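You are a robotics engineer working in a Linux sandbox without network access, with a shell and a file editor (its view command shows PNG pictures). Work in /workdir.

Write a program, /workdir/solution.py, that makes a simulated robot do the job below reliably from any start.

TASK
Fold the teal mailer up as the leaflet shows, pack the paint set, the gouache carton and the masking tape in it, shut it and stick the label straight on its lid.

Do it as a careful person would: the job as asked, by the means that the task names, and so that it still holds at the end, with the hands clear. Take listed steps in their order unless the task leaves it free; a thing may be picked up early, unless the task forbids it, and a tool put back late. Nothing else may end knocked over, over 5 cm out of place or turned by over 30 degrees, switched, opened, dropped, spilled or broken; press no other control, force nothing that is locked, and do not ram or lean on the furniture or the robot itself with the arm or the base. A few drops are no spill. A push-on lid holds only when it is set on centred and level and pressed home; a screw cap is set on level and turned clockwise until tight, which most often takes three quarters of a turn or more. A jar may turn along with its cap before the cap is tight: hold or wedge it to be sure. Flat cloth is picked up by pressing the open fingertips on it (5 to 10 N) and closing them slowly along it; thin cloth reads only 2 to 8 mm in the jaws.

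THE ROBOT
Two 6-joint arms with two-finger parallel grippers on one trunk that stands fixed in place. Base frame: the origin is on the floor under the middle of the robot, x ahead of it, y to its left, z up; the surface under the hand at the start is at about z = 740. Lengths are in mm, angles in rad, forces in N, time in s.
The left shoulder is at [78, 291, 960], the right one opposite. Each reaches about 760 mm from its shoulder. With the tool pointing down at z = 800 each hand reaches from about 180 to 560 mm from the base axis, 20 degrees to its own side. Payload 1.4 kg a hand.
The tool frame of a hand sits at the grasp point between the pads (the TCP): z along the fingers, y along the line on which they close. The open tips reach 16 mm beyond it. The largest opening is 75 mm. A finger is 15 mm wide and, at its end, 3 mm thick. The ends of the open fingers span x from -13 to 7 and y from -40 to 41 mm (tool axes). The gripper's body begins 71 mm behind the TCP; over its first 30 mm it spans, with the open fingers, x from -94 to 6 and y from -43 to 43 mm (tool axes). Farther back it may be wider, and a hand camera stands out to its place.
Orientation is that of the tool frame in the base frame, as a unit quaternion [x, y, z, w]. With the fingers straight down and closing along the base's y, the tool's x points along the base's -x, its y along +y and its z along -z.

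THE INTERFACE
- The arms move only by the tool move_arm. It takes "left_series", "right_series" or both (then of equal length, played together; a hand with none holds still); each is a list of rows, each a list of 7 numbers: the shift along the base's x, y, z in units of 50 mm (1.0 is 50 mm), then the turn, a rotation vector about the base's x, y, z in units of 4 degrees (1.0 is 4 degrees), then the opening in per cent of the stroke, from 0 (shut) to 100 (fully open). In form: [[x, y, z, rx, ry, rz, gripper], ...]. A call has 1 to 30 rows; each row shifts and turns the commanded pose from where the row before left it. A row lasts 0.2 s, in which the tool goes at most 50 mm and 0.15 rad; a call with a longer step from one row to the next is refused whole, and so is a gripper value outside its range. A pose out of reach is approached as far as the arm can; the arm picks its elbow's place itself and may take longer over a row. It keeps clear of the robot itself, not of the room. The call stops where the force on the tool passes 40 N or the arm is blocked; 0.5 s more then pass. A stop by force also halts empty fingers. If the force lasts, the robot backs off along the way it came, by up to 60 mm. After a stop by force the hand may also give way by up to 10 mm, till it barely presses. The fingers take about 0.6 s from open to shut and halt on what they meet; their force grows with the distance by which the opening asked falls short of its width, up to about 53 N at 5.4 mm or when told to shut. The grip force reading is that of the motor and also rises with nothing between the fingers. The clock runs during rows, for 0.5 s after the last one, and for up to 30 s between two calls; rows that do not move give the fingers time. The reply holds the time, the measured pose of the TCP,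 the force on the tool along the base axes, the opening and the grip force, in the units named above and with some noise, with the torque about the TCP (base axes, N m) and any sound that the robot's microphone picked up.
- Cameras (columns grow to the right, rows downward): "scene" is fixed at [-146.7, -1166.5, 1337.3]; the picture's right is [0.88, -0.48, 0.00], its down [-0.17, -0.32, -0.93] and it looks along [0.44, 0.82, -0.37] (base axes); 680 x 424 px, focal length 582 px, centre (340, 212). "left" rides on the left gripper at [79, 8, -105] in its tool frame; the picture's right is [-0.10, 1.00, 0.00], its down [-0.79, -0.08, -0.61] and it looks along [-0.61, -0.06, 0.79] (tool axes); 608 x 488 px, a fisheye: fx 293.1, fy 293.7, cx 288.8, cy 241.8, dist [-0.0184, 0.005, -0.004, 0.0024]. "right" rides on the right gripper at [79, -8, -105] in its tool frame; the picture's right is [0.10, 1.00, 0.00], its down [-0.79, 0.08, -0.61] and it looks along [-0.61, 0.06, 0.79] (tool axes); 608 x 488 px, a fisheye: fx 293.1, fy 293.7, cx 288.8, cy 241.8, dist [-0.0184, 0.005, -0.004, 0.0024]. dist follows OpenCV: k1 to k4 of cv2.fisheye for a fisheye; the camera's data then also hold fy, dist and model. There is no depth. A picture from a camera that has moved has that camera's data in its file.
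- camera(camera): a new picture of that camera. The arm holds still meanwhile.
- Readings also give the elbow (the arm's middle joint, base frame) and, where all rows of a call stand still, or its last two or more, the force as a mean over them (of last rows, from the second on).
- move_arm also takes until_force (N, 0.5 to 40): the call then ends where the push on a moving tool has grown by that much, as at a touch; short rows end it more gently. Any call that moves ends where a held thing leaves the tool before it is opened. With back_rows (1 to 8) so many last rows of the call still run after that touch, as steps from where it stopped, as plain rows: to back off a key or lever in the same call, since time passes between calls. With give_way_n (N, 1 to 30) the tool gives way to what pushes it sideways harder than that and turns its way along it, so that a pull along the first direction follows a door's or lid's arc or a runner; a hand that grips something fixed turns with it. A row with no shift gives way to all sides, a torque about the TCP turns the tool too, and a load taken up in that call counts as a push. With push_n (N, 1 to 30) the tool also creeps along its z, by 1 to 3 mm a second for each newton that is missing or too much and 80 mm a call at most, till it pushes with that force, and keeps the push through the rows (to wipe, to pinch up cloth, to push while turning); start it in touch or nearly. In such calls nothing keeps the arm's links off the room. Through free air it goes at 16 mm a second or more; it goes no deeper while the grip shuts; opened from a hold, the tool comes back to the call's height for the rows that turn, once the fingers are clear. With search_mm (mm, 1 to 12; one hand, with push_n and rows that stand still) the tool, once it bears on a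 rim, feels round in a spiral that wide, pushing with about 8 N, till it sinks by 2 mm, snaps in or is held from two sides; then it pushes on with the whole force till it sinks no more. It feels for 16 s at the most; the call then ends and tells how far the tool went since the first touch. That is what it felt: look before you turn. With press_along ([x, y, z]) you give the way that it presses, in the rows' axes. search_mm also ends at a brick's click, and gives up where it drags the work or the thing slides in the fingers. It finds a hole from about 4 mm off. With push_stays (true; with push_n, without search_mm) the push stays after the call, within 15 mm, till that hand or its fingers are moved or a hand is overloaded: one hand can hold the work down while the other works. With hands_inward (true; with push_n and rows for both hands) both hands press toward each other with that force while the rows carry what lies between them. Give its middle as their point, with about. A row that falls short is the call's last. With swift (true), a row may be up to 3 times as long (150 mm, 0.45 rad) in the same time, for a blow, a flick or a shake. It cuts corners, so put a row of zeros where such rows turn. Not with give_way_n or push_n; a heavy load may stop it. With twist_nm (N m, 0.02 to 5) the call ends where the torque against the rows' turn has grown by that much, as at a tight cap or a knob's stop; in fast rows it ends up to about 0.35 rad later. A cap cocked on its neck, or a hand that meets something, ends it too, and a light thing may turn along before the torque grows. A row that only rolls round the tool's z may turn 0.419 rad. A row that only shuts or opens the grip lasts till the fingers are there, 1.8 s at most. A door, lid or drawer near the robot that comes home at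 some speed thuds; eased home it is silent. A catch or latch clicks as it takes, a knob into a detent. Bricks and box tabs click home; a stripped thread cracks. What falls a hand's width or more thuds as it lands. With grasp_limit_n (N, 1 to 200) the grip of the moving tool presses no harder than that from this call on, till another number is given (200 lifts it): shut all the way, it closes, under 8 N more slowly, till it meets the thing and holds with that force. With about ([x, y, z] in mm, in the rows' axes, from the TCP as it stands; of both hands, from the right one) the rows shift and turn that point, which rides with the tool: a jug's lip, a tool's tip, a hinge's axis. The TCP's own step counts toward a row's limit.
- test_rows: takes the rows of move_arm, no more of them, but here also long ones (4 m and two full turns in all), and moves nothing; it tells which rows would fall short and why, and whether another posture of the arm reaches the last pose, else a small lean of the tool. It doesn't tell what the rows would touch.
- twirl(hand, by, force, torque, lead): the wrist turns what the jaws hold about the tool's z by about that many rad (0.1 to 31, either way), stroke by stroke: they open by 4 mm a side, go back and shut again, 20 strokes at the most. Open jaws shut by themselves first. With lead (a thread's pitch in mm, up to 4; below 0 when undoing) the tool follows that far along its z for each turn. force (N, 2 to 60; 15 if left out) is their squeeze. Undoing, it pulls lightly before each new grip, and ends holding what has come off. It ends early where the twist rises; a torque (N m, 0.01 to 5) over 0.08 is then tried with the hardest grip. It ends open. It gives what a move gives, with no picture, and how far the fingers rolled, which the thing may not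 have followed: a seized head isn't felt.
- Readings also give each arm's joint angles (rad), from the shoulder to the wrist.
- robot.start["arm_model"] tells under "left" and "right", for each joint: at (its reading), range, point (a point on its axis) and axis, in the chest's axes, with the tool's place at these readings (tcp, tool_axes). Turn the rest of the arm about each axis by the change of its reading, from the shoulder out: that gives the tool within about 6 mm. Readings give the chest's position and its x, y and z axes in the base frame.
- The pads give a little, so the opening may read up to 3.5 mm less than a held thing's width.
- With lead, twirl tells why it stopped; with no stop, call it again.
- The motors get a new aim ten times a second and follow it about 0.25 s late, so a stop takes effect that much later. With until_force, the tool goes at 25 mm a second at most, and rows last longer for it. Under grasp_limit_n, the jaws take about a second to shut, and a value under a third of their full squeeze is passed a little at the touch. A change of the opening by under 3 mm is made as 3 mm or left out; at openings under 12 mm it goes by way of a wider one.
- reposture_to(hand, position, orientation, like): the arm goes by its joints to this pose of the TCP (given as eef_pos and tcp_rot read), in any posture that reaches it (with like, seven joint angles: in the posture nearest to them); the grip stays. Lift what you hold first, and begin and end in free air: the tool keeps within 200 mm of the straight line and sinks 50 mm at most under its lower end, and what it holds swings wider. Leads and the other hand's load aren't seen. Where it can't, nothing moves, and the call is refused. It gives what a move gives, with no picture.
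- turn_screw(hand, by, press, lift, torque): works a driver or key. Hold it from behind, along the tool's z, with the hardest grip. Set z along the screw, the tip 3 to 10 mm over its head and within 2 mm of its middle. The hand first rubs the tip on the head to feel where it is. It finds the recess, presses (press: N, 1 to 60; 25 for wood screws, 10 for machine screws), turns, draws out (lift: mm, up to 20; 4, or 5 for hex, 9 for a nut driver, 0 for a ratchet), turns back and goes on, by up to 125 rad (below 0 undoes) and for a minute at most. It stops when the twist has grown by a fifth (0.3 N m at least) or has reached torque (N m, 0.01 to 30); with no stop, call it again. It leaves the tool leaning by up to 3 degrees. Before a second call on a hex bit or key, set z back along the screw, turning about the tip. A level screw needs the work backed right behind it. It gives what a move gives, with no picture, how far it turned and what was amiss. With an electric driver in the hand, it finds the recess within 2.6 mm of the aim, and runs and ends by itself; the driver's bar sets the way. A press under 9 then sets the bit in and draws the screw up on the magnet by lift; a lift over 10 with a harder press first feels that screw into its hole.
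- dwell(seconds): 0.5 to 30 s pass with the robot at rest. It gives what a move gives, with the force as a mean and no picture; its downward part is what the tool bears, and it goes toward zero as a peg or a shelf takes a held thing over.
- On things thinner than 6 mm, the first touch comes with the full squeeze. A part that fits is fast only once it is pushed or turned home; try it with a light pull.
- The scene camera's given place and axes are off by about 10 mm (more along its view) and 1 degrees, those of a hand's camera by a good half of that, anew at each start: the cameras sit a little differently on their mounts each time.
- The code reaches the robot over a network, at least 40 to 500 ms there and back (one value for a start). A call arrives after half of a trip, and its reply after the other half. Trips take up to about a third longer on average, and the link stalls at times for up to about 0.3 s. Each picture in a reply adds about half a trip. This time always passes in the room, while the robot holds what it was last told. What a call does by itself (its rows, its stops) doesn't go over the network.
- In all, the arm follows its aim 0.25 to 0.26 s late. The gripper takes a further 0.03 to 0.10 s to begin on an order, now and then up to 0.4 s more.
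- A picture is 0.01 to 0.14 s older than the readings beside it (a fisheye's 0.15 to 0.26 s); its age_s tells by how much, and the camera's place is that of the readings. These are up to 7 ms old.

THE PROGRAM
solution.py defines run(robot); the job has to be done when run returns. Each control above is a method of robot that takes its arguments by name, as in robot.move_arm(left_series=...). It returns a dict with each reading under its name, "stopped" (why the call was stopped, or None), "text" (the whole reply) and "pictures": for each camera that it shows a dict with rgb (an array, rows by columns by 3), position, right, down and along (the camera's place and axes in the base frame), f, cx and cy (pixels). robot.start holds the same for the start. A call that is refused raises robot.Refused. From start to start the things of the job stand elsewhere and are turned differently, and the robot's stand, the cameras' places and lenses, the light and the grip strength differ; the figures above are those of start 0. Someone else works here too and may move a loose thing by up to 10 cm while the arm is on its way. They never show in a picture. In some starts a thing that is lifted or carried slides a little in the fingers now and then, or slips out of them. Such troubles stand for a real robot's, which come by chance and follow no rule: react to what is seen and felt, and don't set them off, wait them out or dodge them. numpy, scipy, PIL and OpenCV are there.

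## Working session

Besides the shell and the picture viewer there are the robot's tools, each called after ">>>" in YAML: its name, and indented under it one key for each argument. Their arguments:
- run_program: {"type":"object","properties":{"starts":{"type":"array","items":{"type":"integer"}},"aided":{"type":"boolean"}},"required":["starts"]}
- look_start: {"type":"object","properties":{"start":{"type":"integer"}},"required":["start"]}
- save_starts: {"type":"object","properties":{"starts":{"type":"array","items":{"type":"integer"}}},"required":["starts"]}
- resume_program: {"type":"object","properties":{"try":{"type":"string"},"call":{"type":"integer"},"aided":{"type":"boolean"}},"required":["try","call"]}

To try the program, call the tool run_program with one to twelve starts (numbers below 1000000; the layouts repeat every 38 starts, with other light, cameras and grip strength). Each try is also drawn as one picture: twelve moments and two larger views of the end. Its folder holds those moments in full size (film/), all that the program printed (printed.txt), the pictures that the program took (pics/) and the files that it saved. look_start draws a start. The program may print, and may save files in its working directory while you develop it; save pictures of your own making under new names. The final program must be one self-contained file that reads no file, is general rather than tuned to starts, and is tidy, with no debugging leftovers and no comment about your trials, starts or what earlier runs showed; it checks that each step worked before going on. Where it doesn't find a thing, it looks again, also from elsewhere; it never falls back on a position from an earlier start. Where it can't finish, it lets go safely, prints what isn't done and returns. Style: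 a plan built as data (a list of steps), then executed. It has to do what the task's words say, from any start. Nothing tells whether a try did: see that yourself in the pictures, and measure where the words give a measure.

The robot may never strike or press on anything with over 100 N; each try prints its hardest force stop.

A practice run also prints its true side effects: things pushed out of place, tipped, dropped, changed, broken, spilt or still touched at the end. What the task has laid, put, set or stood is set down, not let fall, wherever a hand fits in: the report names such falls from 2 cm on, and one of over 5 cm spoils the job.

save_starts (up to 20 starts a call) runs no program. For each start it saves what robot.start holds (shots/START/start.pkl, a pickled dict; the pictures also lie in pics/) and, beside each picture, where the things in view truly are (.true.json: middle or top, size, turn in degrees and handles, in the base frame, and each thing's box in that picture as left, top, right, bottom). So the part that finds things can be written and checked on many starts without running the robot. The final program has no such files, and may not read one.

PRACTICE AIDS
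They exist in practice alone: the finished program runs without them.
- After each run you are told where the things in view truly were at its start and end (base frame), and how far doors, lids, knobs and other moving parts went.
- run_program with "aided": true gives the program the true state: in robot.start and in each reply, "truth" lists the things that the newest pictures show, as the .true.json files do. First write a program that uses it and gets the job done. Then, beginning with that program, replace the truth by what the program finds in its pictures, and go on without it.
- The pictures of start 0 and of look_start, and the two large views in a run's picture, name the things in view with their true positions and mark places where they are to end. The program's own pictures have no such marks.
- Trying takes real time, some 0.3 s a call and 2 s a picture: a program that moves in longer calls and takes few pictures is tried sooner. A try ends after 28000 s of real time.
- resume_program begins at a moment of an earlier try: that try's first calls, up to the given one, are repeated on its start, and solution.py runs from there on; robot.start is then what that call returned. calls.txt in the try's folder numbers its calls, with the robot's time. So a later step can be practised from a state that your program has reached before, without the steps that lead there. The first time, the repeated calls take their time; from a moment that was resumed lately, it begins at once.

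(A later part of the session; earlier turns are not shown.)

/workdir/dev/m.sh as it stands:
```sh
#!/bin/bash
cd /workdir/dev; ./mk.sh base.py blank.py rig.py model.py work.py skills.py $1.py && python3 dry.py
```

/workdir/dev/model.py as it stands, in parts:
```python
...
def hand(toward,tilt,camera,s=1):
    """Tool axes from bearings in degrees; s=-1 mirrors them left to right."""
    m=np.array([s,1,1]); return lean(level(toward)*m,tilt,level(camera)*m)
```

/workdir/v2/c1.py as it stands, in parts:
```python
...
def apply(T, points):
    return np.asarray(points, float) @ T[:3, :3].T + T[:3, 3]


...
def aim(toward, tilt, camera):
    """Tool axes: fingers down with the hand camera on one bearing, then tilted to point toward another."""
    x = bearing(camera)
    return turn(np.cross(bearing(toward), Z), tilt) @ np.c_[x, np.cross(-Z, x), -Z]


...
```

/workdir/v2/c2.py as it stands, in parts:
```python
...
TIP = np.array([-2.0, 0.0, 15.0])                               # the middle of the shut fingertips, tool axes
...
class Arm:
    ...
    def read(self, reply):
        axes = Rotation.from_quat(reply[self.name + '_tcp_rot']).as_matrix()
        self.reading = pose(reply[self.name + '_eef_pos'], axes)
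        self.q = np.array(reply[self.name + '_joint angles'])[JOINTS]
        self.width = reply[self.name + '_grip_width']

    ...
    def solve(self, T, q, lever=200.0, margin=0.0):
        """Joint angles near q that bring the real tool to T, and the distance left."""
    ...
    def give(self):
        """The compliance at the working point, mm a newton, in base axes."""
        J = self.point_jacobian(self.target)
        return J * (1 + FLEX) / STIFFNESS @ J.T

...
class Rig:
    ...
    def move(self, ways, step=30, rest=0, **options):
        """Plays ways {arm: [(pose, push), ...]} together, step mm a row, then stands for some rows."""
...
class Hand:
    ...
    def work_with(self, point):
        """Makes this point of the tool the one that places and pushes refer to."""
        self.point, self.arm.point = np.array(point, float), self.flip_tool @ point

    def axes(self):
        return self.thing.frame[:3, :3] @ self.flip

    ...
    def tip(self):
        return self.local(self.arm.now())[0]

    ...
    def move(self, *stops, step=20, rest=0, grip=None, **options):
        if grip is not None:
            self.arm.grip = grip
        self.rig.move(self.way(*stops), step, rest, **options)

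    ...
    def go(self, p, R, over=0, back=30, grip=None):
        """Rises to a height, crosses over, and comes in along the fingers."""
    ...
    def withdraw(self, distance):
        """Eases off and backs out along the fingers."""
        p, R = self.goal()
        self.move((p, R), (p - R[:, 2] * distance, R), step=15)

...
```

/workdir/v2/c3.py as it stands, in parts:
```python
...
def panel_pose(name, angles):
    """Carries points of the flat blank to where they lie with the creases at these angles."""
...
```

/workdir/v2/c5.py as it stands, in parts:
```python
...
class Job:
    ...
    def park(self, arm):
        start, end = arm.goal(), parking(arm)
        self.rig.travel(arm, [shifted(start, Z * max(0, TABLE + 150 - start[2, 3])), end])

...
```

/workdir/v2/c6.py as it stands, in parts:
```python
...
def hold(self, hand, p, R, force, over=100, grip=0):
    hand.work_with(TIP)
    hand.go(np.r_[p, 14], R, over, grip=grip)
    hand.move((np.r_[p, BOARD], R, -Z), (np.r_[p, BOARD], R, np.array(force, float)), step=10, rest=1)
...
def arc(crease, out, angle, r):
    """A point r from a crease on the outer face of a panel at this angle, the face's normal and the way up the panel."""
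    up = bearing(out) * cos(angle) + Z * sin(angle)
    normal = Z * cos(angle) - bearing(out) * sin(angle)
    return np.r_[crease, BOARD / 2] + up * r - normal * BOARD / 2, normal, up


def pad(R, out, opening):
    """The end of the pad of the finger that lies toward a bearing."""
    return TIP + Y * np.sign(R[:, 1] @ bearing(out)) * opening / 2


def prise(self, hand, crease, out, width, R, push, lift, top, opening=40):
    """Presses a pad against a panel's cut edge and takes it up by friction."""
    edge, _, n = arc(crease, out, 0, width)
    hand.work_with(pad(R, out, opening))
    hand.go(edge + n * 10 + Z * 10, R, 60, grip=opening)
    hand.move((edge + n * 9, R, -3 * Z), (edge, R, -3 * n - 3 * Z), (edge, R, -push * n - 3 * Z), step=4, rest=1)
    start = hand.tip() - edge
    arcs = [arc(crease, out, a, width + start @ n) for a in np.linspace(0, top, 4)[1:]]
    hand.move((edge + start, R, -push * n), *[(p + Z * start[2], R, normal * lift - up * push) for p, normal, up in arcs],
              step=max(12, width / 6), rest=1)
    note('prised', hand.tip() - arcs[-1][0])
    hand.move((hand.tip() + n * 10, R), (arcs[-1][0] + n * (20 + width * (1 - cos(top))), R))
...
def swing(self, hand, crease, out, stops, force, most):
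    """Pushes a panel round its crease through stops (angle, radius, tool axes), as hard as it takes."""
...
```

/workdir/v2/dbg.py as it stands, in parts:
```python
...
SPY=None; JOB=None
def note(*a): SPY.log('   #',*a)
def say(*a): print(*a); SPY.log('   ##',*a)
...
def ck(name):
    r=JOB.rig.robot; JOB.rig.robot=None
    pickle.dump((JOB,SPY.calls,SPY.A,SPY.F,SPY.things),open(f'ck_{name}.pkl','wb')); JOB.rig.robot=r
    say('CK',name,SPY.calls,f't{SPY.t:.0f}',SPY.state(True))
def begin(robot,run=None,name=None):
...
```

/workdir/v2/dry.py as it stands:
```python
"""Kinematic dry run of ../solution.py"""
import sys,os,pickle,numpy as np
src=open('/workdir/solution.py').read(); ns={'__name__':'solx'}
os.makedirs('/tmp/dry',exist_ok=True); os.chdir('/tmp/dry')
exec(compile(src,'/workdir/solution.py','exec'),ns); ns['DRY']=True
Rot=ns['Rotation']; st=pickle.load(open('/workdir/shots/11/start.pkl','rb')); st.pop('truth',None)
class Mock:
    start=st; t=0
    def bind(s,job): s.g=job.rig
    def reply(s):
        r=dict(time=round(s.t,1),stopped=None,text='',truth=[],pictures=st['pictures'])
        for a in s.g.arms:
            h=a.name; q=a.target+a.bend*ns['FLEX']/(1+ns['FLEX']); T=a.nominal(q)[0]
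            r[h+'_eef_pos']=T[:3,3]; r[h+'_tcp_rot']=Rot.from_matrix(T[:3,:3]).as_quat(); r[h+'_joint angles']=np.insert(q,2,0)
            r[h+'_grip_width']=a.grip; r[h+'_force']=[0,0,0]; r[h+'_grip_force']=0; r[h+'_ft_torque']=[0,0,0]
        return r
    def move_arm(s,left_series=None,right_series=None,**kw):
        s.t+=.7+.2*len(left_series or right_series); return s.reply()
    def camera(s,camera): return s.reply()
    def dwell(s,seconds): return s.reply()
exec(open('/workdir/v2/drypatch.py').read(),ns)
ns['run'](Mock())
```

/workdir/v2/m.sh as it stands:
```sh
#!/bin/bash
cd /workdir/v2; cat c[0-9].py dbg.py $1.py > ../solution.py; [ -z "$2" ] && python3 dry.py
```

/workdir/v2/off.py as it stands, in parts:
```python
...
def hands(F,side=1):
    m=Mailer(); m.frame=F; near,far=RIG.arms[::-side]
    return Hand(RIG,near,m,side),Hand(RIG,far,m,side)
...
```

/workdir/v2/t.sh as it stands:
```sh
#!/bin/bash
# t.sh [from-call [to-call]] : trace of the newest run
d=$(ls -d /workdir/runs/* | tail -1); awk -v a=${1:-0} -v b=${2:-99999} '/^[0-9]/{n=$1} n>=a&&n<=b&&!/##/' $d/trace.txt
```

```bash
cd /workdir/v2; cat > x10.py <<'E'
def height(): return apply(panel_pose('flap',SPY.A),[0,267.5,0])[2] if SPY.A else 0
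def experiment(robot):
    j=begin(robot,'062','held'); h,L=j.hands(1); c=(0,56.5)
    edge,_,n=arc(c,90,0,211)
    for tilt in (5,0,-4,15):
      for push in (3,5,8):
        R=aim(270,tilt,180); L.work_with(pad(R,90,40)); L.go(edge+n*10+Z*10,R,20 if SPY.calls>91 else 60,back=0,grip=40)
        L.move((edge+n*9,R,-3*Z),(edge,R,-3*n-3*Z),(edge,R,-push*n-3*Z),step=4,rest=1)
        s=L.tip()
        L.move((s,R,-push*n-Z),(s+Z*25,R,-push*n+Z),step=12,rest=1); a=(L.tip()[2],height())
        SPY.dwell(seconds=3); L.arm.read(SPY.last)
        say(tilt,push,s,np.array(a),np.array([L.tip()[2],height()]))
        L.move((edge+n*15+Z*25,R))
E
./m.sh x10 | tail -1
```

```text
END 150 t83 @=(381,-31,741,3,0) []
```

>>> resume_program:
  try: "062_start11"
  call: 90
  aided: true

```text
start 11: the program ran to its end; ended at 330 s after 60 calls; force stops 0; side effects: pc mailer is still touched; picture: runs/063_start11/film.png
truly, at the start (base frame, mm): teal mailer middle [424.0, 25.0, 741.0], turned -67.0 degrees; paint set middle [518.0, 330.0, 750.0], turned 20.0 degrees; teal mailer inside top [428.0, 27.0, 743.0], turned -67.0 degrees; gouache carton middle [405.0, 340.0, 751.0], turned 161.0 degrees; masking tape middle [441.0, 507.0, 749.0], turned 161.0 degrees; label middle [473.0, -305.0, 815.0], turned -85.0 degrees; teal mailer left inner wall middle [353.0, 193.0, 741.0], turned to 0.0 degrees (shut 90.0, open 0.0); sienna watercolour pan middle [393.0, -558.0, 752.0], turned -91.0 degrees; teal mailer left wall top middle [365.0, 165.0, 741.0], turned to 0.0 degrees (shut 90.0, open 0.0); teal mailer left outer wall middle [377.0, 136.0, 741.0], turned to -0.0 degrees (shut 90.0, open 0.0); lime watercolour pan middle [457.0, -557.0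, 752.0], turned -84.0 degrees; rose watercolour pan middle [393.0, -603.0, 752.0], turned -90.0 degrees; teal mailer left front ear middle [303.0, 98.0, 741.0], turned to -0.0 degrees (shut 90.0, open 0.0); label feeder middle [523.0, -301.0, 777.0], turned -85.0 degrees; teal mailer left back ear middle [455.0, 163.0, 741.0], turned to 0.0 degrees (shut 90.0, open 0.0); grey watercolour pan middle [457.0, -605.0, 752.0], turned -93.0 degrees
truly, at the end (base frame, mm): teal mailer middle [381.0, -31.0, 741.0], turned 3.0 degrees; paint set middle [518.0, 330.0, 750.0], turned 20.0 degrees; teal mailer inside top [381.0, -27.0, 743.0], turned 3.0 degrees; gouache carton middle [405.0, 340.0, 751.0], turned 161.0 degrees; masking tape middle [441.0, 507.0, 749.0], turned 161.0 degrees; label middle [473.0, -305.0, 815.0], turned -85.0 degrees; teal mailer tuck flap middle [367.0, 214.0, 742.0], turned to 0.6 degrees (shut 90.0, open 0.0); teal mailer front wall middle [386.0, -115.0, 742.0], turned to 0.0 degrees (shut 90.0, open 0.0); teal mailer lid middle [371.0, 135.0, 742.0], turned to -0.1 degrees (shut 90.0, open 0.0); teal mailer back wall middle [376.0, 53.0, 742.0], turned to 0.1 degrees (shut 90.0, open 0.0); teal mailer left outer wall middle [260.0, -38.0, 742.0], turned to 0.0 degrees (shut 90.0, open 0.0); teal mailer left front ear middle [271.0, -120.0, 742.0], turned to 0.1 degrees (shut 90.0, open 0.0); teal mailer right outer wall middle [502.0, -24.0, 742.0], turned to 0.1 degrees (shut 90.0, open 0.0); teal mailer right front ear middle [500.0, -107.0, 742.0], turned to 0.0 degrees (shut 90.0, open 0.0); teal mailer left lid wing middle [269.0, 130.0, 742.0], turned to 0.2 degrees (shut 90.0, open 0.0); teal mailer right lid wing middle [473.0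, 142.0, 742.0], turned to 0.1 degrees (shut 90.0, open 0.0)
truly, parts that move: teal mailer left inner wall turns from 90 (shut) to 0 (open) degrees: 0 at the start, 0 to 0 on the way, 0 at the end; teal mailer left wall top turns from 90 (shut) to 0 (open) degrees: 0 at the start, 0 to 0.1 on the way, 0.1 at the end; teal mailer left outer wall turns from 90 (shut) to 0 (open) degrees: -0 at the start, -0 to -0 on the way, 0 at the end; teal mailer left front ear turns from 90 (shut) to 0 (open) degrees: -0 at the start, -0 to 0.1 on the way, 0.1 at the end; teal mailer left back ear turns from 90 (shut) to 0 (open) degrees: 0 at the start, 0 to 0.1 on the way, 0.1 at the end; teal mailer tuck flap turns from 90 (shut) to 0 (open) degrees: 0 at the start, 0 to 0.6 on the way, 0.6 at the end; teal mailer left lid wing turns from 90 (shut) to 0 (open) degrees: 0.3 at the start, 0.2 to 0.3 on the way, 0.2 at the end; teal mailer lid turns from 90 (shut) to 0 (open) degrees: 0 at the start, -0.2 to 5.1 on the way, -0.1 at the end
5 3 [  0.  268.9   2.3] [29.1 26.3] [28.7 26.3]
5 5 [ -0.4 269.3   2. ] [28.8 26.1] [28.8 26.1]
5 8 [  2.3 269.2   2.5] [30.6 28.4] [30.6 28.4]
0 3 [  2.2 268.7   5. ] [32.7  0.1] [32.7  0.1]
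0 5 [  2.9 268.4   4.9] [32.7  0.1] [32.6  0.1]
0 8 [  4.1 243.5   5.9] [36.8  0.1] [36.8  0.1]
-4 3 [  0.8 274.1   8.5] [35.2  0.1] [35.2  0.1]
-4 5 [  7.8 245.3   5.2] [32.8  0. ] [32.8  0. ]
-4 8 [ 10.6 229.3   6.1] [36.7  0. ] [37.1  0. ]
15 3 [  1.9 269.1   2.5] [29.5 27. ] [30.3 27.3]
15 5 [  2.4 268.8   2.9] [31.  27.8] [31.  27.8]
15 8 [  3.4 269.2   3. ] [31.2 28.6] [31.2 28.6]
END 150 t330 fl=1 @=(381,-31,741,3,0) []
```

```bash
cd /workdir/v2; cat > x10.py <<'E'
def height(): return apply(panel_pose('front',SPY.A),[0,-111,0])[2] if SPY.A else 0
def experiment(robot):
    j=begin(robot,'058','held'); L,_=j.hands(1); c=(-26,-56.5)
    _.withdraw(15); j.hold(_,[-26,10],aim(270,50,180),[0,-3,-22],over=0)
    edge,_,n=arc(c,270,0,54.5); over=60
    def seat(R,push):
        L.work_with(pad(R,270,40)); L.go(edge+n*10+Z*10,R,over,back=0,grip=40)
        L.move((edge+n*9,R,-3*Z),(edge,R,-3*n-3*Z),(edge,R,-push*n-3*Z),step=4,rest=1)
        return L.tip()
    for tilt in (10,18,28):
      for push in (4,7,11):
        R=aim(90,tilt,180); s=seat(R,push); over=20
        L.move((s,R,-push*n-Z),(s+Z*8,R,-push*n+Z*1.5),step=12,rest=1)
        say(tilt,push,s,L.tip(),round(height(),1))
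        L.move((edge+n*15+Z*15,R))
    R=aim(90,15,180); s=seat(R,8)-edge
    for a in range(5,50,5):
        p,nr,up=arc(c,270,a,54.5+s@n); L.move((p+Z*s[2],R,nr*min(3,a/5)-up*8),step=12)
        say(a,L.tip(),round(height(),1),round(SPY.A.get('front',0)))
E
./m.sh x10 | tail -1
```

```text
END 141 t84 @=(381,-31,741,3,0) []
```

>>> resume_program:
  try: "058_start11"
  call: 90
  aided: true

```text
start 11: the program ran to its end; ended at 287 s after 51 calls; force stops 0; side effects: pc mailer is still touched; picture: runs/064_start11/film.png
truly, at the start (base frame, mm): teal mailer middle [424.0, 25.0, 741.0], turned -67.0 degrees; paint set middle [518.0, 330.0, 750.0], turned 20.0 degrees; teal mailer inside top [428.0, 27.0, 743.0], turned -67.0 degrees; gouache carton middle [405.0, 340.0, 751.0], turned 161.0 degrees; masking tape middle [441.0, 507.0, 749.0], turned 161.0 degrees; label middle [473.0, -305.0, 815.0], turned -85.0 degrees; teal mailer left inner wall middle [353.0, 193.0, 741.0], turned to 0.0 degrees (shut 90.0, open 0.0); sienna watercolour pan middle [393.0, -558.0, 752.0], turned -91.0 degrees; teal mailer left wall top middle [365.0, 165.0, 741.0], turned to 0.0 degrees (shut 90.0, open 0.0); teal mailer left outer wall middle [377.0, 136.0, 741.0], turned to -0.0 degrees (shut 90.0, open 0.0); lime watercolour pan middle [457.0, -557.0, 752.0], turned -84.0 degrees; rose watercolour pan middle [393.0, -603.0, 752.0], turned -90.0 degrees; teal mailer left front ear middle [303.0, 98.0, 741.0], turned to -0.0 degrees (shut 90.0, open 0.0); label feeder middle [523.0, -301.0, 777.0], turned -85.0 degrees; teal mailer left back ear middle [455.0, 163.0, 741.0], turned to 0.0 degrees (shut 90.0, open 0.0); grey watercolour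 pan middle [457.0, -605.0, 752.0], turned -93.0 degrees
truly, at the end (base frame, mm): teal mailer middle [381.0, -31.0, 741.0], turned 3.0 degrees; paint set middle [518.0, 330.0, 750.0], turned 20.0 degrees; teal mailer inside top [381.0, -27.0, 743.0], turned 3.0 degrees; gouache carton middle [405.0, 340.0, 751.0], turned 161.0 degrees; masking tape middle [441.0, 507.0, 749.0], turned 161.0 degrees; label middle [473.0, -305.0, 815.0], turned -85.0 degrees; teal mailer back wall middle [376.0, 53.0, 742.0], turned to 0.0 degrees (shut 90.0, open 0.0); teal mailer front wall middle [386.0, -115.0, 741.0], turned to 0.0 degrees (shut 90.0, open 0.0); teal mailer left outer wall middle [260.0, -38.0, 742.0], turned to 0.1 degrees (shut 90.0, open 0.0); teal mailer left back ear middle [261.0, 45.0, 742.0], turned to 0.1 degrees (shut 90.0, open 0.0); teal mailer left front ear middle [271.0, -120.0, 742.0], turned to 0.1 degrees (shut 90.0, open 0.0); teal mailer left wall top middle [229.0, -40.0, 742.0], turned to 0.1 degrees (shut 90.0, open 0.0); teal mailer right outer wall middle [502.0, -24.0, 742.0], turned to 0.1 degrees (shut 90.0, open 0.0); teal mailer lid middle [371.0, 135.0, 742.0], turned to -0.0 degrees (shut 90.0, open 0.0); teal mailer right back ear middle [490.0, 58.0, 742.0], turned to 0.0 degrees (shut 90.0, open 0.0); teal mailer right front ear middle [500.0, -107.0, 742.0], turned to 0.0 degrees (shut 90.0, open 0.0)
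truly, parts that move: teal mailer left inner wall turns from 90 (shut) to 0 (open) degrees: 0 at the start, 0 to 0 on the way, 0 at the end; teal mailer left wall top turns from 90 (shut) to 0 (open) degrees: 0 at the start, 0 to 0.1 on the way, 0.1 at the end; teal mailer left outer wall turns from 90 (shut) to 0 (open) degrees: -0 at the start, -0 to 0.1 on the way, 0.1 at the end; teal mailer left front ear turns from 90 (shut) to 0 (open) degrees: -0 at the start, -0 to 0.1 on the way, 0.1 at the end; teal mailer left back ear turns from 90 (shut) to 0 (open) degrees: 0 at the start, 0 to 0.1 on the way, 0.1 at the end; teal mailer tuck flap turns from 90 (shut) to 0 (open) degrees: 0 at the start, 0 to 0 on the way, 0 at the end; teal mailer left lid wing turns from 90 (shut) to 0 (open) degrees: 0.3 at the start, 0.3 to 0.3 on the way, 0.3 at the end; teal mailer lid turns from 90 (shut) to 0 (open) degrees: 0 at the start, 0 to 0 on the way, -0 at the end
10 4 [ -25.4 -109.2    3.3] [ -26.3 -108.5    8.8] 5.9
10 7 [ -24.7 -109.4    2.6] [ -25.6 -109.2    9.3] 7.5
10 11 [ -25.1 -108.9    2.9] [ -26.3 -109.1   10.2] 8.3
18 4 [ -23.9 -109.     3.5] [-23.6 -92.7  18.4] 0.8
18 7 [ -24.8 -109.3    3.1] [ -25.5 -109.    10.9] 8.5
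18 11 [ -23.1 -109.6    3.5] [ -24.5 -109.    10.5] 7.4
28 4 [ -23.9 -109.     3.7] [-22.2 -89.2  21.9] 0.0
28 7 [ -23.6 -109.4    4. ] [-20.9 -78.5  27.1] 0.0
28 11 [ -22.7 -109.     3.9] [-28.2 -64.4  31.5] 0.5
5 [ -24.5 -109.     6.3] 3.6 4
10 [ -24.7 -108.8    9.7] 7.2 8
15 [ -25.7 -108.7   13.7] 11.5 12
20 [-25.4 -70.4  27.8] 0.0 0
25 [-21.2 -63.4  35.7] 0.0 0
30 [-20.8 -62.5  37.4] 0.0 0
35 [-20.1 -59.   40. ] 0.0 0
40 [-19.9 -56.4  42.1] 0.0 0
45 [-20.6 -56.   43.1] 0.0 0
END 141 t287 @=(381,-31,741,3,0) []
```

```bash
cd /workdir/v2; cat > x9.py <<'E'
def front(j):
    h,L=j.hands(1); c=(-26,-56.5)
    j.hold(L,[-26,16],aim(270,50,180),[0,-5,-25]); 
    j.prise(h,c,270,54.5,aim(90,9,180),13,3,33,opening=45); ck('pried')
    R=lambda a:aim(90,np.interp(a,[90,150],[28,45]),180)
    h.work_with(pad(R(0),270,20)); h.go(np.array([-26,-121,12.]),R(0),30,back=0,grip=20)
    h.move(([-26,-121,2],R(0),-2*Z),([-26,-107,2],R(0),4*Y-Z),step=4,rest=1)
    j.swing(h,c,270,[(a,r,R(a)) for a,r in ((15,49),(30,47),(45,44),(65,42),(85,42),(105,42),(122,42),(136,42),(147,42))],3,11); ck('f147')
    h.move(*[(arc(c,270,a,42)[0],R(a)) for a in (147,120,90,70)],([-26,-100,80],R(70)),step=12,rest=1)
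    L.withdraw(60); j.park(L.arm); ck('front')
def back(j):
    h,L=j.hands(1); c=(0,56.5)
    j.hold(h,[0,-25],aim(90,10,180),[0,2,-20]); ck('held')
    j.prise(L,c,90,211,aim(270,12,180),5,1,42); ck('pried2')
    R=aim(270,35,180); L.work_with(pad(R,90,40)); L.go(np.array([0,280,10.]),R,60,grip=40)
    L.move(([0,280,3],R),([0,255,3],R),step=5)
    L.move(*[(arc(c,90,a,r)[0],R,arc(c,90,a,r)[1]) for a,r in ((5,195),(15,190),(30,188),(45,186),(60,186),(75,186),(88,186))],step=25,rest=1)
    L.move(*[(arc(c,90,a,r)[0],R) for a,r in ((65,190),(45,195),(42,250))],step=25,rest=1)
    ck('let')
    L.work_with(TIP); R=lambda a:aim(270,np.interp(a,[55,120],[72,40]),180)
    L.move(([0,290,70],R(50)),grip=0); L.move(([0,140,28],R(50)),(arc(c,90,45,46)[0],R(50)),step=15)
    f=j.swing(L,c,90,[(a,44,R(a)) for a in (60,75,90,105,118,128,138,147)],3,16); ck('147')
    L.move(*[(arc(c,90,a,44)[0],R(a)) for a in (147,120,90,65)],([0,150,50],R(55)),([0,260,70],R(55)),step=12,rest=1); ck('back')
def experiment(robot):
    j=begin(robot,'058','w'); front(j); back(j)
E
./m.sh x9 | tail -1; grep '!\|GAP\|JOI\|BODY' /tmp/dry/trace.txt
```

```text
END 133 t98 @=(381,-31,742,3,0) []
```

>>> resume_program:
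  try: "058_start11"
  call: 87
  aided: true

```text
start 11: the program ran to its end; ended at 297 s after 48 calls; force stops 0; side effects: pc mailer is still touched; picture: runs/065_start11/film.png
truly, at the start (base frame, mm): teal mailer middle [424.0, 25.0, 741.0], turned -67.0 degrees; paint set middle [518.0, 330.0, 750.0], turned 20.0 degrees; teal mailer inside top [428.0, 27.0, 743.0], turned -67.0 degrees; gouache carton middle [405.0, 340.0, 751.0], turned 161.0 degrees; masking tape middle [441.0, 507.0, 749.0], turned 161.0 degrees; label middle [473.0, -305.0, 815.0], turned -85.0 degrees; teal mailer left inner wall middle [353.0, 193.0, 741.0], turned to 0.0 degrees (shut 90.0, open 0.0); sienna watercolour pan middle [393.0, -558.0, 752.0], turned -91.0 degrees; teal mailer left wall top middle [365.0, 165.0, 741.0], turned to 0.0 degrees (shut 90.0, open 0.0); teal mailer left outer wall middle [377.0, 136.0, 741.0], turned to -0.0 degrees (shut 90.0, open 0.0); lime watercolour pan middle [457.0, -557.0, 752.0], turned -84.0 degrees; rose watercolour pan middle [393.0, -603.0, 752.0], turned -90.0 degrees; teal mailer left front ear middle [303.0, 98.0, 741.0], turned to -0.0 degrees (shut 90.0, open 0.0); label feeder middle [523.0, -301.0, 777.0], turned -85.0 degrees; teal mailer left back ear middle [455.0, 163.0, 741.0], turned to 0.0 degrees (shut 90.0, open 0.0); grey watercolour pan middle [457.0, -605.0, 752.0], turned -93.0 degrees
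truly, at the end (base frame, mm): teal mailer middle [381.0, -32.0, 741.0], turned 3.0 degrees; paint set middle [518.0, 330.0, 750.0], turned 20.0 degrees; teal mailer inside top [381.0, -28.0, 743.0], turned 3.0 degrees; gouache carton middle [405.0, 340.0, 751.0], turned 161.0 degrees; masking tape middle [441.0, 507.0, 749.0], turned 161.0 degrees; label middle [473.0, -305.0, 815.0], turned -85.0 degrees; teal mailer front wall middle [385.0, -115.0, 743.0], turned to 4.2 degrees (shut 90.0, open 0.0); teal mailer back wall middle [378.0, 34.0, 768.0], turned to 70.4 degrees (shut 90.0, open 0.0); teal mailer left outer wall middle [260.0, -38.0, 741.0], turned to 0.0 degrees (shut 90.0, open 0.0); teal mailer left front ear middle [271.0, -120.0, 743.0], turned to 0.1 degrees (shut 90.0, open 0.0); teal mailer right outer wall middle [502.0, -26.0, 742.0], turned to 0.0 degrees (shut 90.0, open 0.0); teal mailer right front ear middle [500.0, -109.0, 743.0], turned to 0.0 degrees (shut 90.0, open 0.0); teal mailer left back ear middle [263.0, 28.0, 766.0], turned to -1.2 degrees (shut 90.0, open 0.0); teal mailer tuck flap middle [374.0, 121.0, 901.0], turned to -1.4 degrees (shut 90.0, open 0.0); teal mailer left wall top middle [230.0, -39.0, 742.0], turned to 0.1 degrees (shut 90.0, open 0.0); teal mailer right back ear middle [493.0, 40.0, 766.0], turned to -1.2 degrees (shut 90.0, open 0.0)
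truly, parts that move: teal mailer left inner wall turns from 90 (shut) to 0 (open) degrees: 0 at the start, 0 to 0 on the way, 0 at the end; teal mailer left wall top turns from 90 (shut) to 0 (open) degrees: 0 at the start, 0 to 0.1 on the way, 0.1 at the end; teal mailer left outer wall turns from 90 (shut) to 0 (open) degrees: -0 at the start, -0 to 0.1 on the way, 0 at the end; teal mailer left front ear turns from 90 (shut) to 0 (open) degrees: -0 at the start, -0 to 0.1 on the way, 0.1 at the end; teal mailer left back ear turns from 90 (shut) to 0 (open) degrees: 0 at the start, -7.3 to 0.1 on the way, -1.2 at the end; teal mailer tuck flap turns from 90 (shut) to 0 (open) degrees: 0 at the start, -1.4 to 3.4 on the way, -1.4 at the end; teal mailer left lid wing turns from 90 (shut) to 0 (open) degrees: 0.3 at the start, 0.2 to 0.3 on the way, 0.2 at the end; teal mailer lid turns from 90 (shut) to 0 (open) degrees: 0 at the start, -37.9 to 22.1 on the way, -37.9 at the end
CK pried 95 t218 fr=2 @=(381,-31,741,3,0)
CK f147 106 t234 fr=4 @=(381,-31,741,3,0)
CK front 109 t243 fr=4 @=(381,-31,741,3,0)
CK held 112 t250 fr=4 @=(381,-31,741,3,0)
CK pried2 117 t261 fr=4 li=5 fl=1 @=(381,-31,741,3,0)
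CK let 122 t274 fr=4 ba=30 li=8 fl=1 @=(381,-31,741,3,0)
CK 147 133 t289 BEl=-7 fr=4 ba=138 li=-38 BEr=-7 fl=1 @=(381,-32,741,3,0)
CK back 135 t297 BEl=-1 fr=4 ba=70 li=-38 BEr=-1 fl=-1 @=(381,-32,741,3,0)
END 135 t297 BEl=-1 fr=4 ba=70 li=-38 BEr=-1 fl=-1 @=(381,-32,741,3,0) []
```

```bash
cd /workdir/v2; ./t.sh 93
```

```text
93 R -27,-109,3 e-1,2,3 f0,13,-3 w46 | 
94 R -28,-108,18 e-2,-6,-14 f0,13,-5 w46 | fr=17
   # prised [ -2.4  -6.3 -11.1]
95 R -26,-133,28 e0,-3,-1 w45 | fr=2
96 R -27,-122,13 e-1,-1,1 w20 | 
97 R -24,-110,4 e2,-3,2 f0,4,-1 w21 | fr=1
98 R -20,-102,19 e6,2,6 f0,1,3 w20 | fr=4
   # 15 3 -6.6
99 R -22,-96,27 e4,2,4 f0,1,1 w20 | 
   # 30 1.1 -4.1
100 R -23,-88,32 e3,1,1 f0,0,0 w20 | 
   # 45 0.2 -1.1
101 R -24,-77,39 e2,-1,0 w20 | 
   # 65 0.0 0.8
102 R -25,-62,44 e1,-0,1 f0,0,0 w20 | 
   # 85 0.1 0.3
103 R -25,-49,42 e1,-2,-0 f0,0,-0 w20 | 
   # 105 0.2 1.8
104 R -26,-36,39 e0,-1,1 f0,1,-0 w20 | 
   # 122 0.8 1.2
105 R -27,-28,31 e-1,-1,-1 f0,1,-1 w20 | 
   # 136 1.4 0.1
106 R -28,-24,22 e-2,-2,-4 f0,1,-1 w20 | 
   # 147 1.4 -2.1
107 R -23,-102,81 e3,-2,1 w20 | 
108 L -25,62,40 e1,0,-2 w0 | 
109 L -86,366,206 e0,-2,1 w0 | 
110 R 1,-29,45 e1,1,1 w0 | 
111 R -1,-26,15 e-1,-1,1 w0 | 
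112 R 1,-25,9 e1,0,6 f0,2,-20 w0 | 
113 L 1,283,38 e1,-1,-1 w40 | 
114 L -0,276,10 e-0,-2,-0 w40 | 
115 L 2,269,2 e2,1,2 f-0,-5,-3 w41 | 
116 L 4,199,142 e4,-16,-3 f-0,-4,-3 w40 | li=5
   # prised [  3.7 -16.3  -0.6]
117 L 0,289,143 e0,-1,1 w40 | fl=1
118 L 1,297,35 e1,-0,1 w40 | 
119 L 0,278,11 e0,-2,1 w40 | 
120 L 1,260,4 e1,5,1 w40 | fl=0
121 L 1,64,188 e1,-1,1 f-0,-1,0 w40 | ba=72 li=22 fl=3
122 L 1,241,170 e1,-2,2 w40 | ba=30 li=8 fl=1
123 L 1,290,70 e1,0,0 w0 | 
124 L 3,92,31 e3,1,-2 w0 !li,Wr | ba=42 li=7 @=(381,-32,741,3,0)
125 L 2,79,39 e2,-0,0 f-0,-3,2 w0 | ba=60
   # 60 3 -0.5
126 L 2,70,43 e2,1,-0 f-0,-3,1 w0 | ba=73
   # 75 2.9 1.0
127 L 1,60,44 e1,2,-1 f-0,-3,0 w0 | ba=87
   # 90 3.2 2.5
128 L 2,48,44 e2,1,-1 f-0,-4,-1 w0 | ba=105 li=5
   # 105 4.2 1.1
129 L 3,47,38 e3,10,-3 f-0,-4,-2 w0 | ba=109 li=0
   # 118 4.7 7.3
130 L 2,44,31 e2,13,-6 f-0,-6,-5 w0 | ba=119 li=-13
   # 128 7.7 6.4
131 L 2,38,29 e2,13,-4 f-0,-7,-8 w0 | ba=129 li=-27
   # 138 10.7 5.9
132 L 3,34,27 e3,14,1 f-0,-7,-11 w0 | BEl=-4 ba=137 li=-36 BEr=-4
   # 147 13.7 7.9
133 L 2,33,26 e2,13,-0 f-0,-9,-13 w0 | BEl=-7 ba=138 li=-38 BEr=-7
   # 147 16.0 6.7
134 L 2,247,68 e2,-1,-0 w0 | BEl=-1 ba=70 BEr=-1 fl=-1
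135 L 1,259,70 e1,-1,0 w0 | 
```

```bash
cd /workdir/v2; python3 - <<'E'
s=open('c6.py').read()
s=s[:s.index('def prise(')]+'''def swing(self, hand, crease, out, stops, force, most, strut=0):
    """Pushes a panel round its crease through stops (angle, radius, tool axes), as hard as it takes.

    Gives the angle that the fingertip came to while it was on the panel.
    """
    forces, reached = np.array([force, 0.0]), 0
    for k, (angle, r, R) in enumerate(stops + stops[-1:] * 4):
        p, *ways = arc(crease, out, angle, r)
        hand.move((p, R, (forces - [0, strut]) @ ways), step=max(6, r / 8))
        lag, ways = np.array(ways) @ (p - hand.tip()), np.array(ways) @ hand.axes().T
        note(angle, forces, lag)
        if strut and lag[1] > 2 * strut:
            break
        reached = angle - math.degrees(lag[0] / r)
        if k >= len(stops) - 1 and (lag[0] < 1.5 or forces[0] == most):
            break
        forces += np.clip(0.8 * np.linalg.solve(ways @ hand.arm.give() @ ways.T, lag), -2, 3)
        forces[0] = np.clip(forces[0], 0, most)
        forces[1] = np.clip(forces[1], -0.4 * forces[0], 0.4 * forces[0]) * (not strut)
    return reached
Job.swing = swing


def prise(self, hand, crease, out, width, R, push, top, opening=45):
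    """Presses a pad against a panel's cut edge and takes it up by friction."""
    edge, _, n = arc(crease, out, 0, width)
    hand.work_with(pad(R, out, opening))
    hand.go(edge + n * 10 + Z * 10, R, 60, grip=opening)
    hand.move((edge + n * 9, R, -3 * Z), (edge, R, -3 * n - 3 * Z), (edge, R, -push * n - 3 * Z), step=4, rest=1)
    hand.work_with(hand.point + R.T @ (edge - hand.tip()))
    reached = self.swing(hand, crease, out, [(a, width, R) for a in np.linspace(0, top, 6)[1:]], push / 6, push / 2, push)
    hand.move((hand.tip(), R), (edge + n * 20 + Z * hand.tip()[2], R))
    return reached
Job.prise = prise
'''
open('c6.py','w').write(s)
s=open('x9.py').read()
s=s.replace("j.prise(h,c,270,54.5,aim(90,9,180),13,3,33,opening=45)","say(j.prise(h,c,270,54.5,aim(90,9,180),14,33))")
s=s.replace("j.prise(L,c,90,211,aim(270,12,180),5,1,42)","say(j.prise(L,(0,111.7),90,156,aim(270,10,180),5,25))")
s=s.replace("(a,44,R(a)) for a in (60,75,90,105,118,128,138,147)],3,16)","(a,47,R(a)) for a in (60,75,90,105,115,125,133,140,147)],3,20)")
s=s.replace("aim(90,10,180),[0,2,-20]","aim(90,14,180),[0,2,-20]")
open('x9.py','w').write(s)
E
./m.sh x9 | tail -1; grep '!\|GAP\|JOI\|BODY' /tmp/dry/trace.txt
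```

```text
END 142 t103 @=(381,-31,742,3,0) []
```

>>> resume_program:
  try: "058_start11"
  call: 87
  aided: true

```text
start 11: the program ran to its end; ended at 308 s after 62 calls; force stops 0; side effects: pc mailer is still touched; picture: runs/066_start11/film.png
truly, at the start (base frame, mm): teal mailer middle [424.0, 25.0, 741.0], turned -67.0 degrees; paint set middle [518.0, 330.0, 750.0], turned 20.0 degrees; teal mailer inside top [428.0, 27.0, 743.0], turned -67.0 degrees; gouache carton middle [405.0, 340.0, 751.0], turned 161.0 degrees; masking tape middle [441.0, 507.0, 749.0], turned 161.0 degrees; label middle [473.0, -305.0, 815.0], turned -85.0 degrees; teal mailer left inner wall middle [353.0, 193.0, 741.0], turned to 0.0 degrees (shut 90.0, open 0.0); sienna watercolour pan middle [393.0, -558.0, 752.0], turned -91.0 degrees; teal mailer left wall top middle [365.0, 165.0, 741.0], turned to 0.0 degrees (shut 90.0, open 0.0); teal mailer left outer wall middle [377.0, 136.0, 741.0], turned to -0.0 degrees (shut 90.0, open 0.0); lime watercolour pan middle [457.0, -557.0, 752.0], turned -84.0 degrees; rose watercolour pan middle [393.0, -603.0, 752.0], turned -90.0 degrees; teal mailer left front ear middle [303.0, 98.0, 741.0], turned to -0.0 degrees (shut 90.0, open 0.0); label feeder middle [523.0, -301.0, 777.0], turned -85.0 degrees; teal mailer left back ear middle [455.0, 163.0, 741.0], turned to 0.0 degrees (shut 90.0, open 0.0); grey watercolour pan middle [457.0, -605.0, 752.0], turned -93.0 degrees
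truly, at the end (base frame, mm): teal mailer middle [381.0, -32.0, 741.0], turned 3.0 degrees; paint set middle [518.0, 330.0, 750.0], turned 20.0 degrees; teal mailer inside top [380.0, -28.0, 743.0], turned 3.0 degrees; gouache carton middle [405.0, 340.0, 751.0], turned 161.0 degrees; masking tape middle [441.0, 507.0, 749.0], turned 161.0 degrees; label middle [473.0, -305.0, 815.0], turned -85.0 degrees; teal mailer front wall middle [384.0, -93.0, 768.0], turned to 78.6 degrees (shut 90.0, open 0.0); teal mailer back wall middle [377.0, 31.0, 768.0], turned to 77.0 degrees (shut 90.0, open 0.0); teal mailer left front ear middle [270.0, -101.0, 767.0], turned to -2.8 degrees (shut 90.0, open 0.0); teal mailer left outer wall middle [260.0, -39.0, 741.0], turned to -0.0 degrees (shut 90.0, open 0.0); teal mailer right front ear middle [499.0, -88.0, 767.0], turned to -2.8 degrees (shut 90.0, open 0.0); teal mailer right outer wall middle [502.0, -24.0, 741.0], turned to -0.0 degrees (shut 90.0, open 0.0); teal mailer left back ear middle [263.0, 27.0, 766.0], turned to -7.1 degrees (shut 90.0, open 0.0); teal mailer left wall top middle [229.0, -40.0, 742.0], turned to 0.1 degrees (shut 90.0, open 0.0); teal mailer lid middle [375.0, 65.0, 843.0], turned to -17.3 degrees (shut 90.0, open 0.0); teal mailer right back ear middle [491.0, 40.0, 766.0], turned to -7.1 degrees (shut 90.0, open 0.0)
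truly, parts that move: teal mailer left inner wall turns from 90 (shut) to 0 (open) degrees: 0 at the start, 0 to 0 on the way, 0 at the end; teal mailer left wall top turns from 90 (shut) to 0 (open) degrees: 0 at the start, 0 to 0.1 on the way, 0.1 at the end; teal mailer left outer wall turns from 90 (shut) to 0 (open) degrees: -0 at the start, -0 to -0 on the way, -0 at the end; teal mailer left front ear turns from 90 (shut) to 0 (open) degrees: -0 at the start, -15.8 to 0.1 on the way, -2.8 at the end; teal mailer left back ear turns from 90 (shut) to 0 (open) degrees: 0 at the start, -20.7 to 0.1 on the way, -7.1 at the end; teal mailer tuck flap turns from 90 (shut) to 0 (open) degrees: 0 at the start, -1.4 to 3.5 on the way, -1.4 at the end; teal mailer left lid wing turns from 90 (shut) to 0 (open) degrees: 0.3 at the start, 0.3 to 0.3 on the way, 0.3 at the end; teal mailer lid turns from 90 (shut) to 0 (open) degrees: 0 at the start, -39.6 to 20.5 on the way, -17.3 at the end
30.626622364841083
CK pried 100 t222 fr=11 @=(381,-31,741,3,0)
CK f147 113 t240 FEl=-16 FEr=-16 fr=142 @=(381,-31,741,3,0)
CK front 116 t250 FEl=-3 FEr=-3 fr=79 @=(381,-31,741,3,0)
CK held 119 t256 FEl=-3 FEr=-3 fr=79 @=(381,-31,741,3,0)
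25.09862769030621
CK pried2 129 t270 FEl=-3 FEr=-3 fr=79 li=1 fl=1 @=(381,-31,741,3,0)
CK let 134 t282 FEl=-3 FEr=-3 fr=79 ba=30 li=8 fl=1 @=(381,-31,741,3,0)
CK 147 147 t300 FEl=-3 BEl=-21 FEr=-3 fr=79 ba=144 li=-40 BEr=-21 fl=1 @=(381,-31,741,3,0)
CK back 149 t308 FEl=-3 BEl=-7 FEr=-3 fr=79 ba=77 li=-17 BEr=-7 fl=-1 @=(381,-32,741,3,0)
END 149 t308 FEl=-3 BEl=-7 FEr=-3 fr=79 ba=77 li=-17 BEr=-7 fl=-1 @=(381,-32,741,3,0) [(147, ['GAP37/3']), (148, ['GAP37/7'])]
```

```bash
cd /workdir/v2; cat > t.sh <<'E'
#!/bin/bash
# t.sh [from-call [to-call]] : trace of the newest run
d=$(ls -d /workdir/runs/${3}* | tail -1); awk -v a=${1:-0} -v b=${2:-99999} '/^[0-9]/{n=$1} n>=a&&n<=b&&!/##/{ if ($1=="#") printf " %s", $0; else printf "\n%s", $0 }' $d/trace.txt | tr -s ' '; echo
E
./t.sh 93
```

```text
93 R -26,-109,3 e0,2,3 f0,14,-3 w47 | 
94 R -27,-111,5 e-1,-1,-1 f0,14,1 w47 | fr=6 # 6.6 [2.3 0. ] [ 1.5 -0.3]
95 R -27,-111,9 e-1,-1,-3 f0,14,-0 w47 | fr=11 # 13.2 [2.9 0. ] [ 3.2 -0.8]
96 R -27,-110,16 e-1,-1,-3 f0,15,-1 w47 | fr=17 # 19.799999999999997 [4.1 0. ] [ 3.2 -0.2]
97 R -27,-108,22 e-1,-2,-2 f0,15,-2 w47 | fr=24 # 26.4 [5.2 0. ] [ 2.8 -0.4]
98 R -27,-104,28 e-1,-1,-2 f0,15,-3 w47 | fr=31 # 33.0 [6. 0.] [2.3 0. ]
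99 R -18,-23,44 e8,80,14 f0,15,-2 w45 | fr=11 # 33.0 [6.7 0. ] [-55.5 59.1]
100 R -26,-133,44 e-0,-2,0 w45 | 
101 R -27,-122,11 e-1,-1,-1 w20 | 
102 R -24,-104,6 e2,3,4 f0,4,-1 w21 | fr=13
103 R -24,-106,16 e2,-2,3 f0,1,3 w21 | fr=18 # 15 [3. 0.] [-2.4 -2.7]
104 R -24,-104,21 e2,-6,-3 f0,1,1 w21 | fr=24 # 30 [ 1.7 -0.7] [ 5.6 -3.6]
105 R -24,-100,27 e2,-12,-4 f0,2,1 w21 | fr=32 # 45 [ 2.4 -1. ] [11.4 -5.3]
106 R -24,-86,36 e2,-11,-3 f0,4,0 w21 | fr=51 # 65 [ 3.8 -1.5] [10.9 -1.7]
107 R -25,-67,40 e1,-5,-3 f0,6,-2 w21 | fr=74 # 85 [ 5.5 -2.2] [5.3 2.9]
108 R -25,-47,41 e1,-0,-1 f0,6,-3 w21 | fr=103 # 105 [ 6.2 -1.8] [0.1 1.2]
109 R -26,-40,34 e0,-5,-4 f0,4,-4 w21 | fr=118 # 122 [ 6. -1.5] [1.9 5.6]
110 R -25,-33,30 e1,-5,-2 f0,4,-5 w21 | fr=133 # 136 [ 6.3 -0.7] [2.2 5.1]
111 R -25,-31,28 e1,-9,2 f0,4,-6 w20 | FEl=-6 FEr=-6 fr=138 # 147 [ 7.5 -0. ] [6.6 6.1]
112 R -25,-29,27 e1,-7,1 f0,7,-8 w20 | FEl=-13 FEr=-13 fr=141 # 147 [10.5 1.6] [4.7 5.5]
113 R -24,-29,27 e2,-6,1 f0,9,-8 w21 | FEl=-16 FEr=-16 fr=142 # 147 [11. 3.] [4.5 4.8]
114 R -26,-99,82 e0,1,2 w20 | FEl=-3 fr=79
115 L -26,62,42 e-0,0,0 w0 | FEr=-3
116 L -87,368,209 e-0,-0,4 w0 | 
117 R -0,-33,44 e-0,-1,0 w0 | 
118 R -2,-24,15 e-2,1,1 w0 | 
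119 R -0,-24,9 e-0,1,6 f0,2,-20 w0 | 
120 L 2,281,41 e2,-2,1 w45 | 
121 L 0,276,10 e0,-2,0 w45 | 
122 L 2,269,3 e2,1,3 f-0,-5,-3 w46 | 
123 L -0,267,14 e-0,-0,1 f-0,-5,0 w46 | ba=2 li=2 # 5.0 [0.8 0. ] [-0.7 0. ]
124 L -1,266,27 e-1,0,-0 f-0,-5,-0 w46 | ba=4 li=4 # 10.0 [ 0.5 -0. ] [ 0.1 -0.2]
125 L -1,264,40 e-1,1,-0 f-0,-5,-1 w46 | ba=6 li=6 fl=1 # 15.0 [ 0.5 -0. ] [ 0.4 -1.1]
126 L -1,261,53 e-1,2,-1 f-0,-5,-1 w46 | ba=8 li=8 fl=2 # 20.0 [ 0.6 -0. ] [ 1.4 -1.7]
127 L -1,257,65 e-1,3,-1 f-0,-5,-1 w46 | ba=9 li=11 fl=3 # 25.0 [ 0.9 -0. ] [ 2.4 -2.5]
128 L -1,256,67 e-1,2,1 f-0,-5,-1 w46 | fl=4 # 25.0 [ 1.4 -0. ] [-0.3 -2.5]
129 L 0,288,67 e0,0,-0 w45 | ba=0 li=1 fl=1
130 L 1,297,36 e1,0,1 w40 | 
131 L 2,280,11 e2,-0,1 w40 | 
132 L 2,269,4 e2,14,1 w41 | 
133 L 1,65,189 e1,0,2 f-0,-1,0 w40 | ba=73 li=20 fl=3
134 L 1,241,169 e1,-2,2 w40 | ba=30 li=8 fl=1
135 L 1,289,72 e1,-1,2 w0 | 
136 L 3,93,31 e3,3,-2 w0 !li,Wr | ba=42 li=7
137 L 1,80,40 e1,-1,-1 f-0,-3,2 w0 | ba=60 # 60 [3. 0.] [-0.5 1.6]
138 L 1,72,44 e1,2,-2 f-0,-2,1 w0 | ba=72 # 75 [2.4 0.8] [2.8 1.4]
139 L 1,60,46 e1,2,-2 f-0,-3,1 w0 | ba=89 # 90 [3.3 0.6] [2.4 2.1]
140 L 3,42,53 e3,-4,6 f-0,-4,-0 w0 | ba=108 li=6 # 105 [4. 0.6] [-2.3 -6.4]
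141 L 3,43,43 e3,5,-1 f-0,-3,-2 w0 | ba=111 li=2 # 115 [ 3.9 -0.2] [3.6 3.2]
142 L 3,41,37 e3,10,-3 f-0,-4,-3 w0 | ba=118 li=-7 # 125 [ 5.4 -0.1] [6.6 8.8]
143 L 2,35,34 e2,10,-3 f-0,-7,-5 w0 | ba=127 li=-18 # 133 [8.4 0.5] [5.3 8.4]
144 L 3,30,31 e3,9,-1 f-0,-8,-8 w0 | BEl=-2 ba=136 li=-29 BEr=-2 # 140 [11.4 1.4] [4.7 7.9]
145 L 3,27,30 e3,10,1 f-0,-10,-11 w0 | BEl=-11 ba=140 li=-34 BEr=-11 # 147 [14.4 2.6] [6.2 7.4]
146 L 3,27,29 e3,9,1 f-0,-13,-12 w0 | BEl=-17 ba=143 li=-37 BEr=-17 # 147 [17.4 4.2] [5.2 7.1]
147 L 3,27,27 e3,9,-1 f-0,-16,-14 w0 | BEl=-21 ba=144 li=-40 BEr=-21 GAP37/3 # 147 [20. 5.8] [3.8 8.4]
148 L 1,238,67 e1,0,1 w0 | BEl=-7 ba=77 li=-17 fl=-1 @=(381,-32,741,3,0) GAP37/7
149 L 2,259,70 e2,-1,-0 w0 | BEr=-7
```

```bash
cd /workdir; grep -il click runs/*/printed.txt runs/*/calls.txt runs/*/trace.txt 2>/dev/null; grep -ih click runs/*/printed.txt | cut -c1-260 | head -12; ls -t dev | head -40 | tr '\n' ' '
```

```text
e24.py e23.py skills.py e22.py off.py m.sh e21.py work.py e20.py rig.py e19.py e18.py e17.py e16.py e15.py e14.py e13.py e12.py base.py model.py e11.py e10.py e9.py e8.py e6.py e7.py e5.py e4.py dry.py v.py e3.py blank.py lib.py e2.py e1.py mk.sh 
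```

```bash
cd /workdir; for r in runs/04[3-9]*; do echo "== $r"; tail -n 6 $r/printed.txt | cut -c1-230; done; cat dev/e24.py | head -50
```

```text
== runs/043_start13
back [   2.3 -110.7    0.8]
open [  -2.5 -110.2    1.7] 15.1 0.0
open 62.2 @[388, -89, 741] -87 t0
2.0 [ 2.  2. -1.] a=4; 1.3 [ 1.  1. -3.] a=1; 0.0 [-0. -3. -0.] a=1; 0.0 [-0. -2.  1.] a=1; 0.0 [ 1.  0. -1.] a=1; 0.0 [-0. -2. -1.] a=1; 0.0 [ 1. -3. -1.] a=1; 
24.1
up 69.1 @[389, -89, 741] -87 t0 fw=1
== runs/044_start13
GAP 41 33 32 right body
in [   3.3 -108.2    0.5]
open [   0.6 -104.6    0.8] 14.4 0.0
open 68.5 @[392, -90, 741] -84 t0
-1 [  -1.  -106.1    3.3] 14.8 1.5; 0 [  -1.2 -105.9    3.8] 14.8 2.2; 1 [  -0.9 -105.7    4.2] 14.8 2.9; 2 [  -1.1 -105.4    5.7] 15.1 4.0; 3 [  -1.2 -105.     7.8] 15.5 5.6; 4 [   0.3 -104.2    7.5] 15.5 5.8; 5 [   0.1 -104.3   
up 76.2 @[396, -91, 741] -82 t0
== runs/045_start11
CK cal 20
[420.2  29.9] -65.87753182613739
drag [[-182.    0.    3.]
 [ 182.    0.    3.]] 260.0
e [ 1.6  1.5  0.  -4.  -5.6  0. ] e [-2.9 -0.5  0.   0.6  3.8  0. ] dragged 51.9 @[373, 29, 742] -75 t0
CK s1 33
== runs/046_start11
[-12.7 -11.8  -0.1   7.6  11.1  -1.2]
[-5.6 -7.6  0.1 -7.3  4.6 -0.9]
[-3.7 10.2  0.5  5.1 -0.8 -0.8]
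GAP 67 138 137 left body
moved 112.0 @[318, 24, 742] -93 t0
CK s1 69
== runs/047_start11
hold [-25.8  18.2   0.9] [-0.7 -0.4 14. ]
held 122.6 @[318, 24, 741] -93 t0
meet: [-1. -2.  4.] r-2 a=-0; in: [  4. -13.   2.] r-13 a=-0; 3: [ 12. -33.  -7.] r-45 a=-0; SLIP
   free 135.7 @[319, 24, 741] -93 t0
 135.7 @[319, 24, 741] -93 t0
CK pried 84
== runs/048_start11
== runs/048_start30
== runs/048_start9
== runs/049_start11
  File "solution.py", line 774, in begin
    if hasattr(robot,'bind'): robot.bind(JOB)
                              ~~~~~~~~~~^^^^^
TypeError: Robot.__getattr__.<locals>.call() takes 0 positional arguments but 1 was given

END 0 t0 @=(424,25,741,-67,0) []
== runs/049_start20
  File "solution.py", line 774, in begin
    if hasattr(robot,'bind'): robot.bind(JOB)
                              ~~~~~~~~~~^^^^^
TypeError: Robot.__getattr__.<locals>.call() takes 0 positional arguments but 1 was given

END 0 t0 @=(388,-121,741,-125,0) []
== runs/049_start3
  File "solution.py", line 774, in begin
    if hasattr(robot,'bind'): robot.bind(JOB)
                              ~~~~~~~~~~^^^^^
TypeError: Robot.__getattr__.<locals>.call() takes 0 positional arguments but 1 was given

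END 0 t0 @=(418,-197,741,-114,0) []
def run(robot):
    g=Rig(robot); g.F=F=true_frame(robot.start); w=Work(g); rng=np.random.default_rng(1); c=apply(F,[0,45,0])
    for h in HANDS:
        a=g.arm[h]; o=HANDS[h=='left']; w.go(o,pose([250,-a.side*400,980],DOWN),back=0); k=0
        while k<16:
            p=np.r_[c[:2]+rng.uniform(-150,150,2),rng.uniform(835,900)]; to=rng.uniform(0,360)
            T=pose(p,hand(to,rng.uniform(0,45),rng.uniform(60,300)))
            if not reachable(a,T,.25) or not 260<p[0]<500 or p[1]*a.side<-80: continue
            q=a.solve(T,a.kin.at)[0]; B=a.balls(q)[:13]; C=T@a.mount
            if q[2]<.6 or (B[:,0]-B[:,3]).min()<180 or (B[:,0]+B[:,3]).max()>580 or (B[:,2]-B[:,3]).min()<822 or C[:3,2]@unit(c-C[:3,3])<.8: continue
            w.go(h,T,back=0); g.look(h,'cal'); k+=1
    g.save()
```

```bash
cd /workdir; ls runs/066_start11/film; python3 -c "
import cv2
im=cv2.imread('runs/066_start11/film.png'); cv2.imwrite('/tmp/m.png',im[600:])"
```

```text
00_195s.png
01_206s.png
02_218s.png
03_218s.png
04_230s.png
05_243s.png
06_256s.png
07_272s.png
08_288s.png
09_288s.png
10_307s.png
11_308s.png
```

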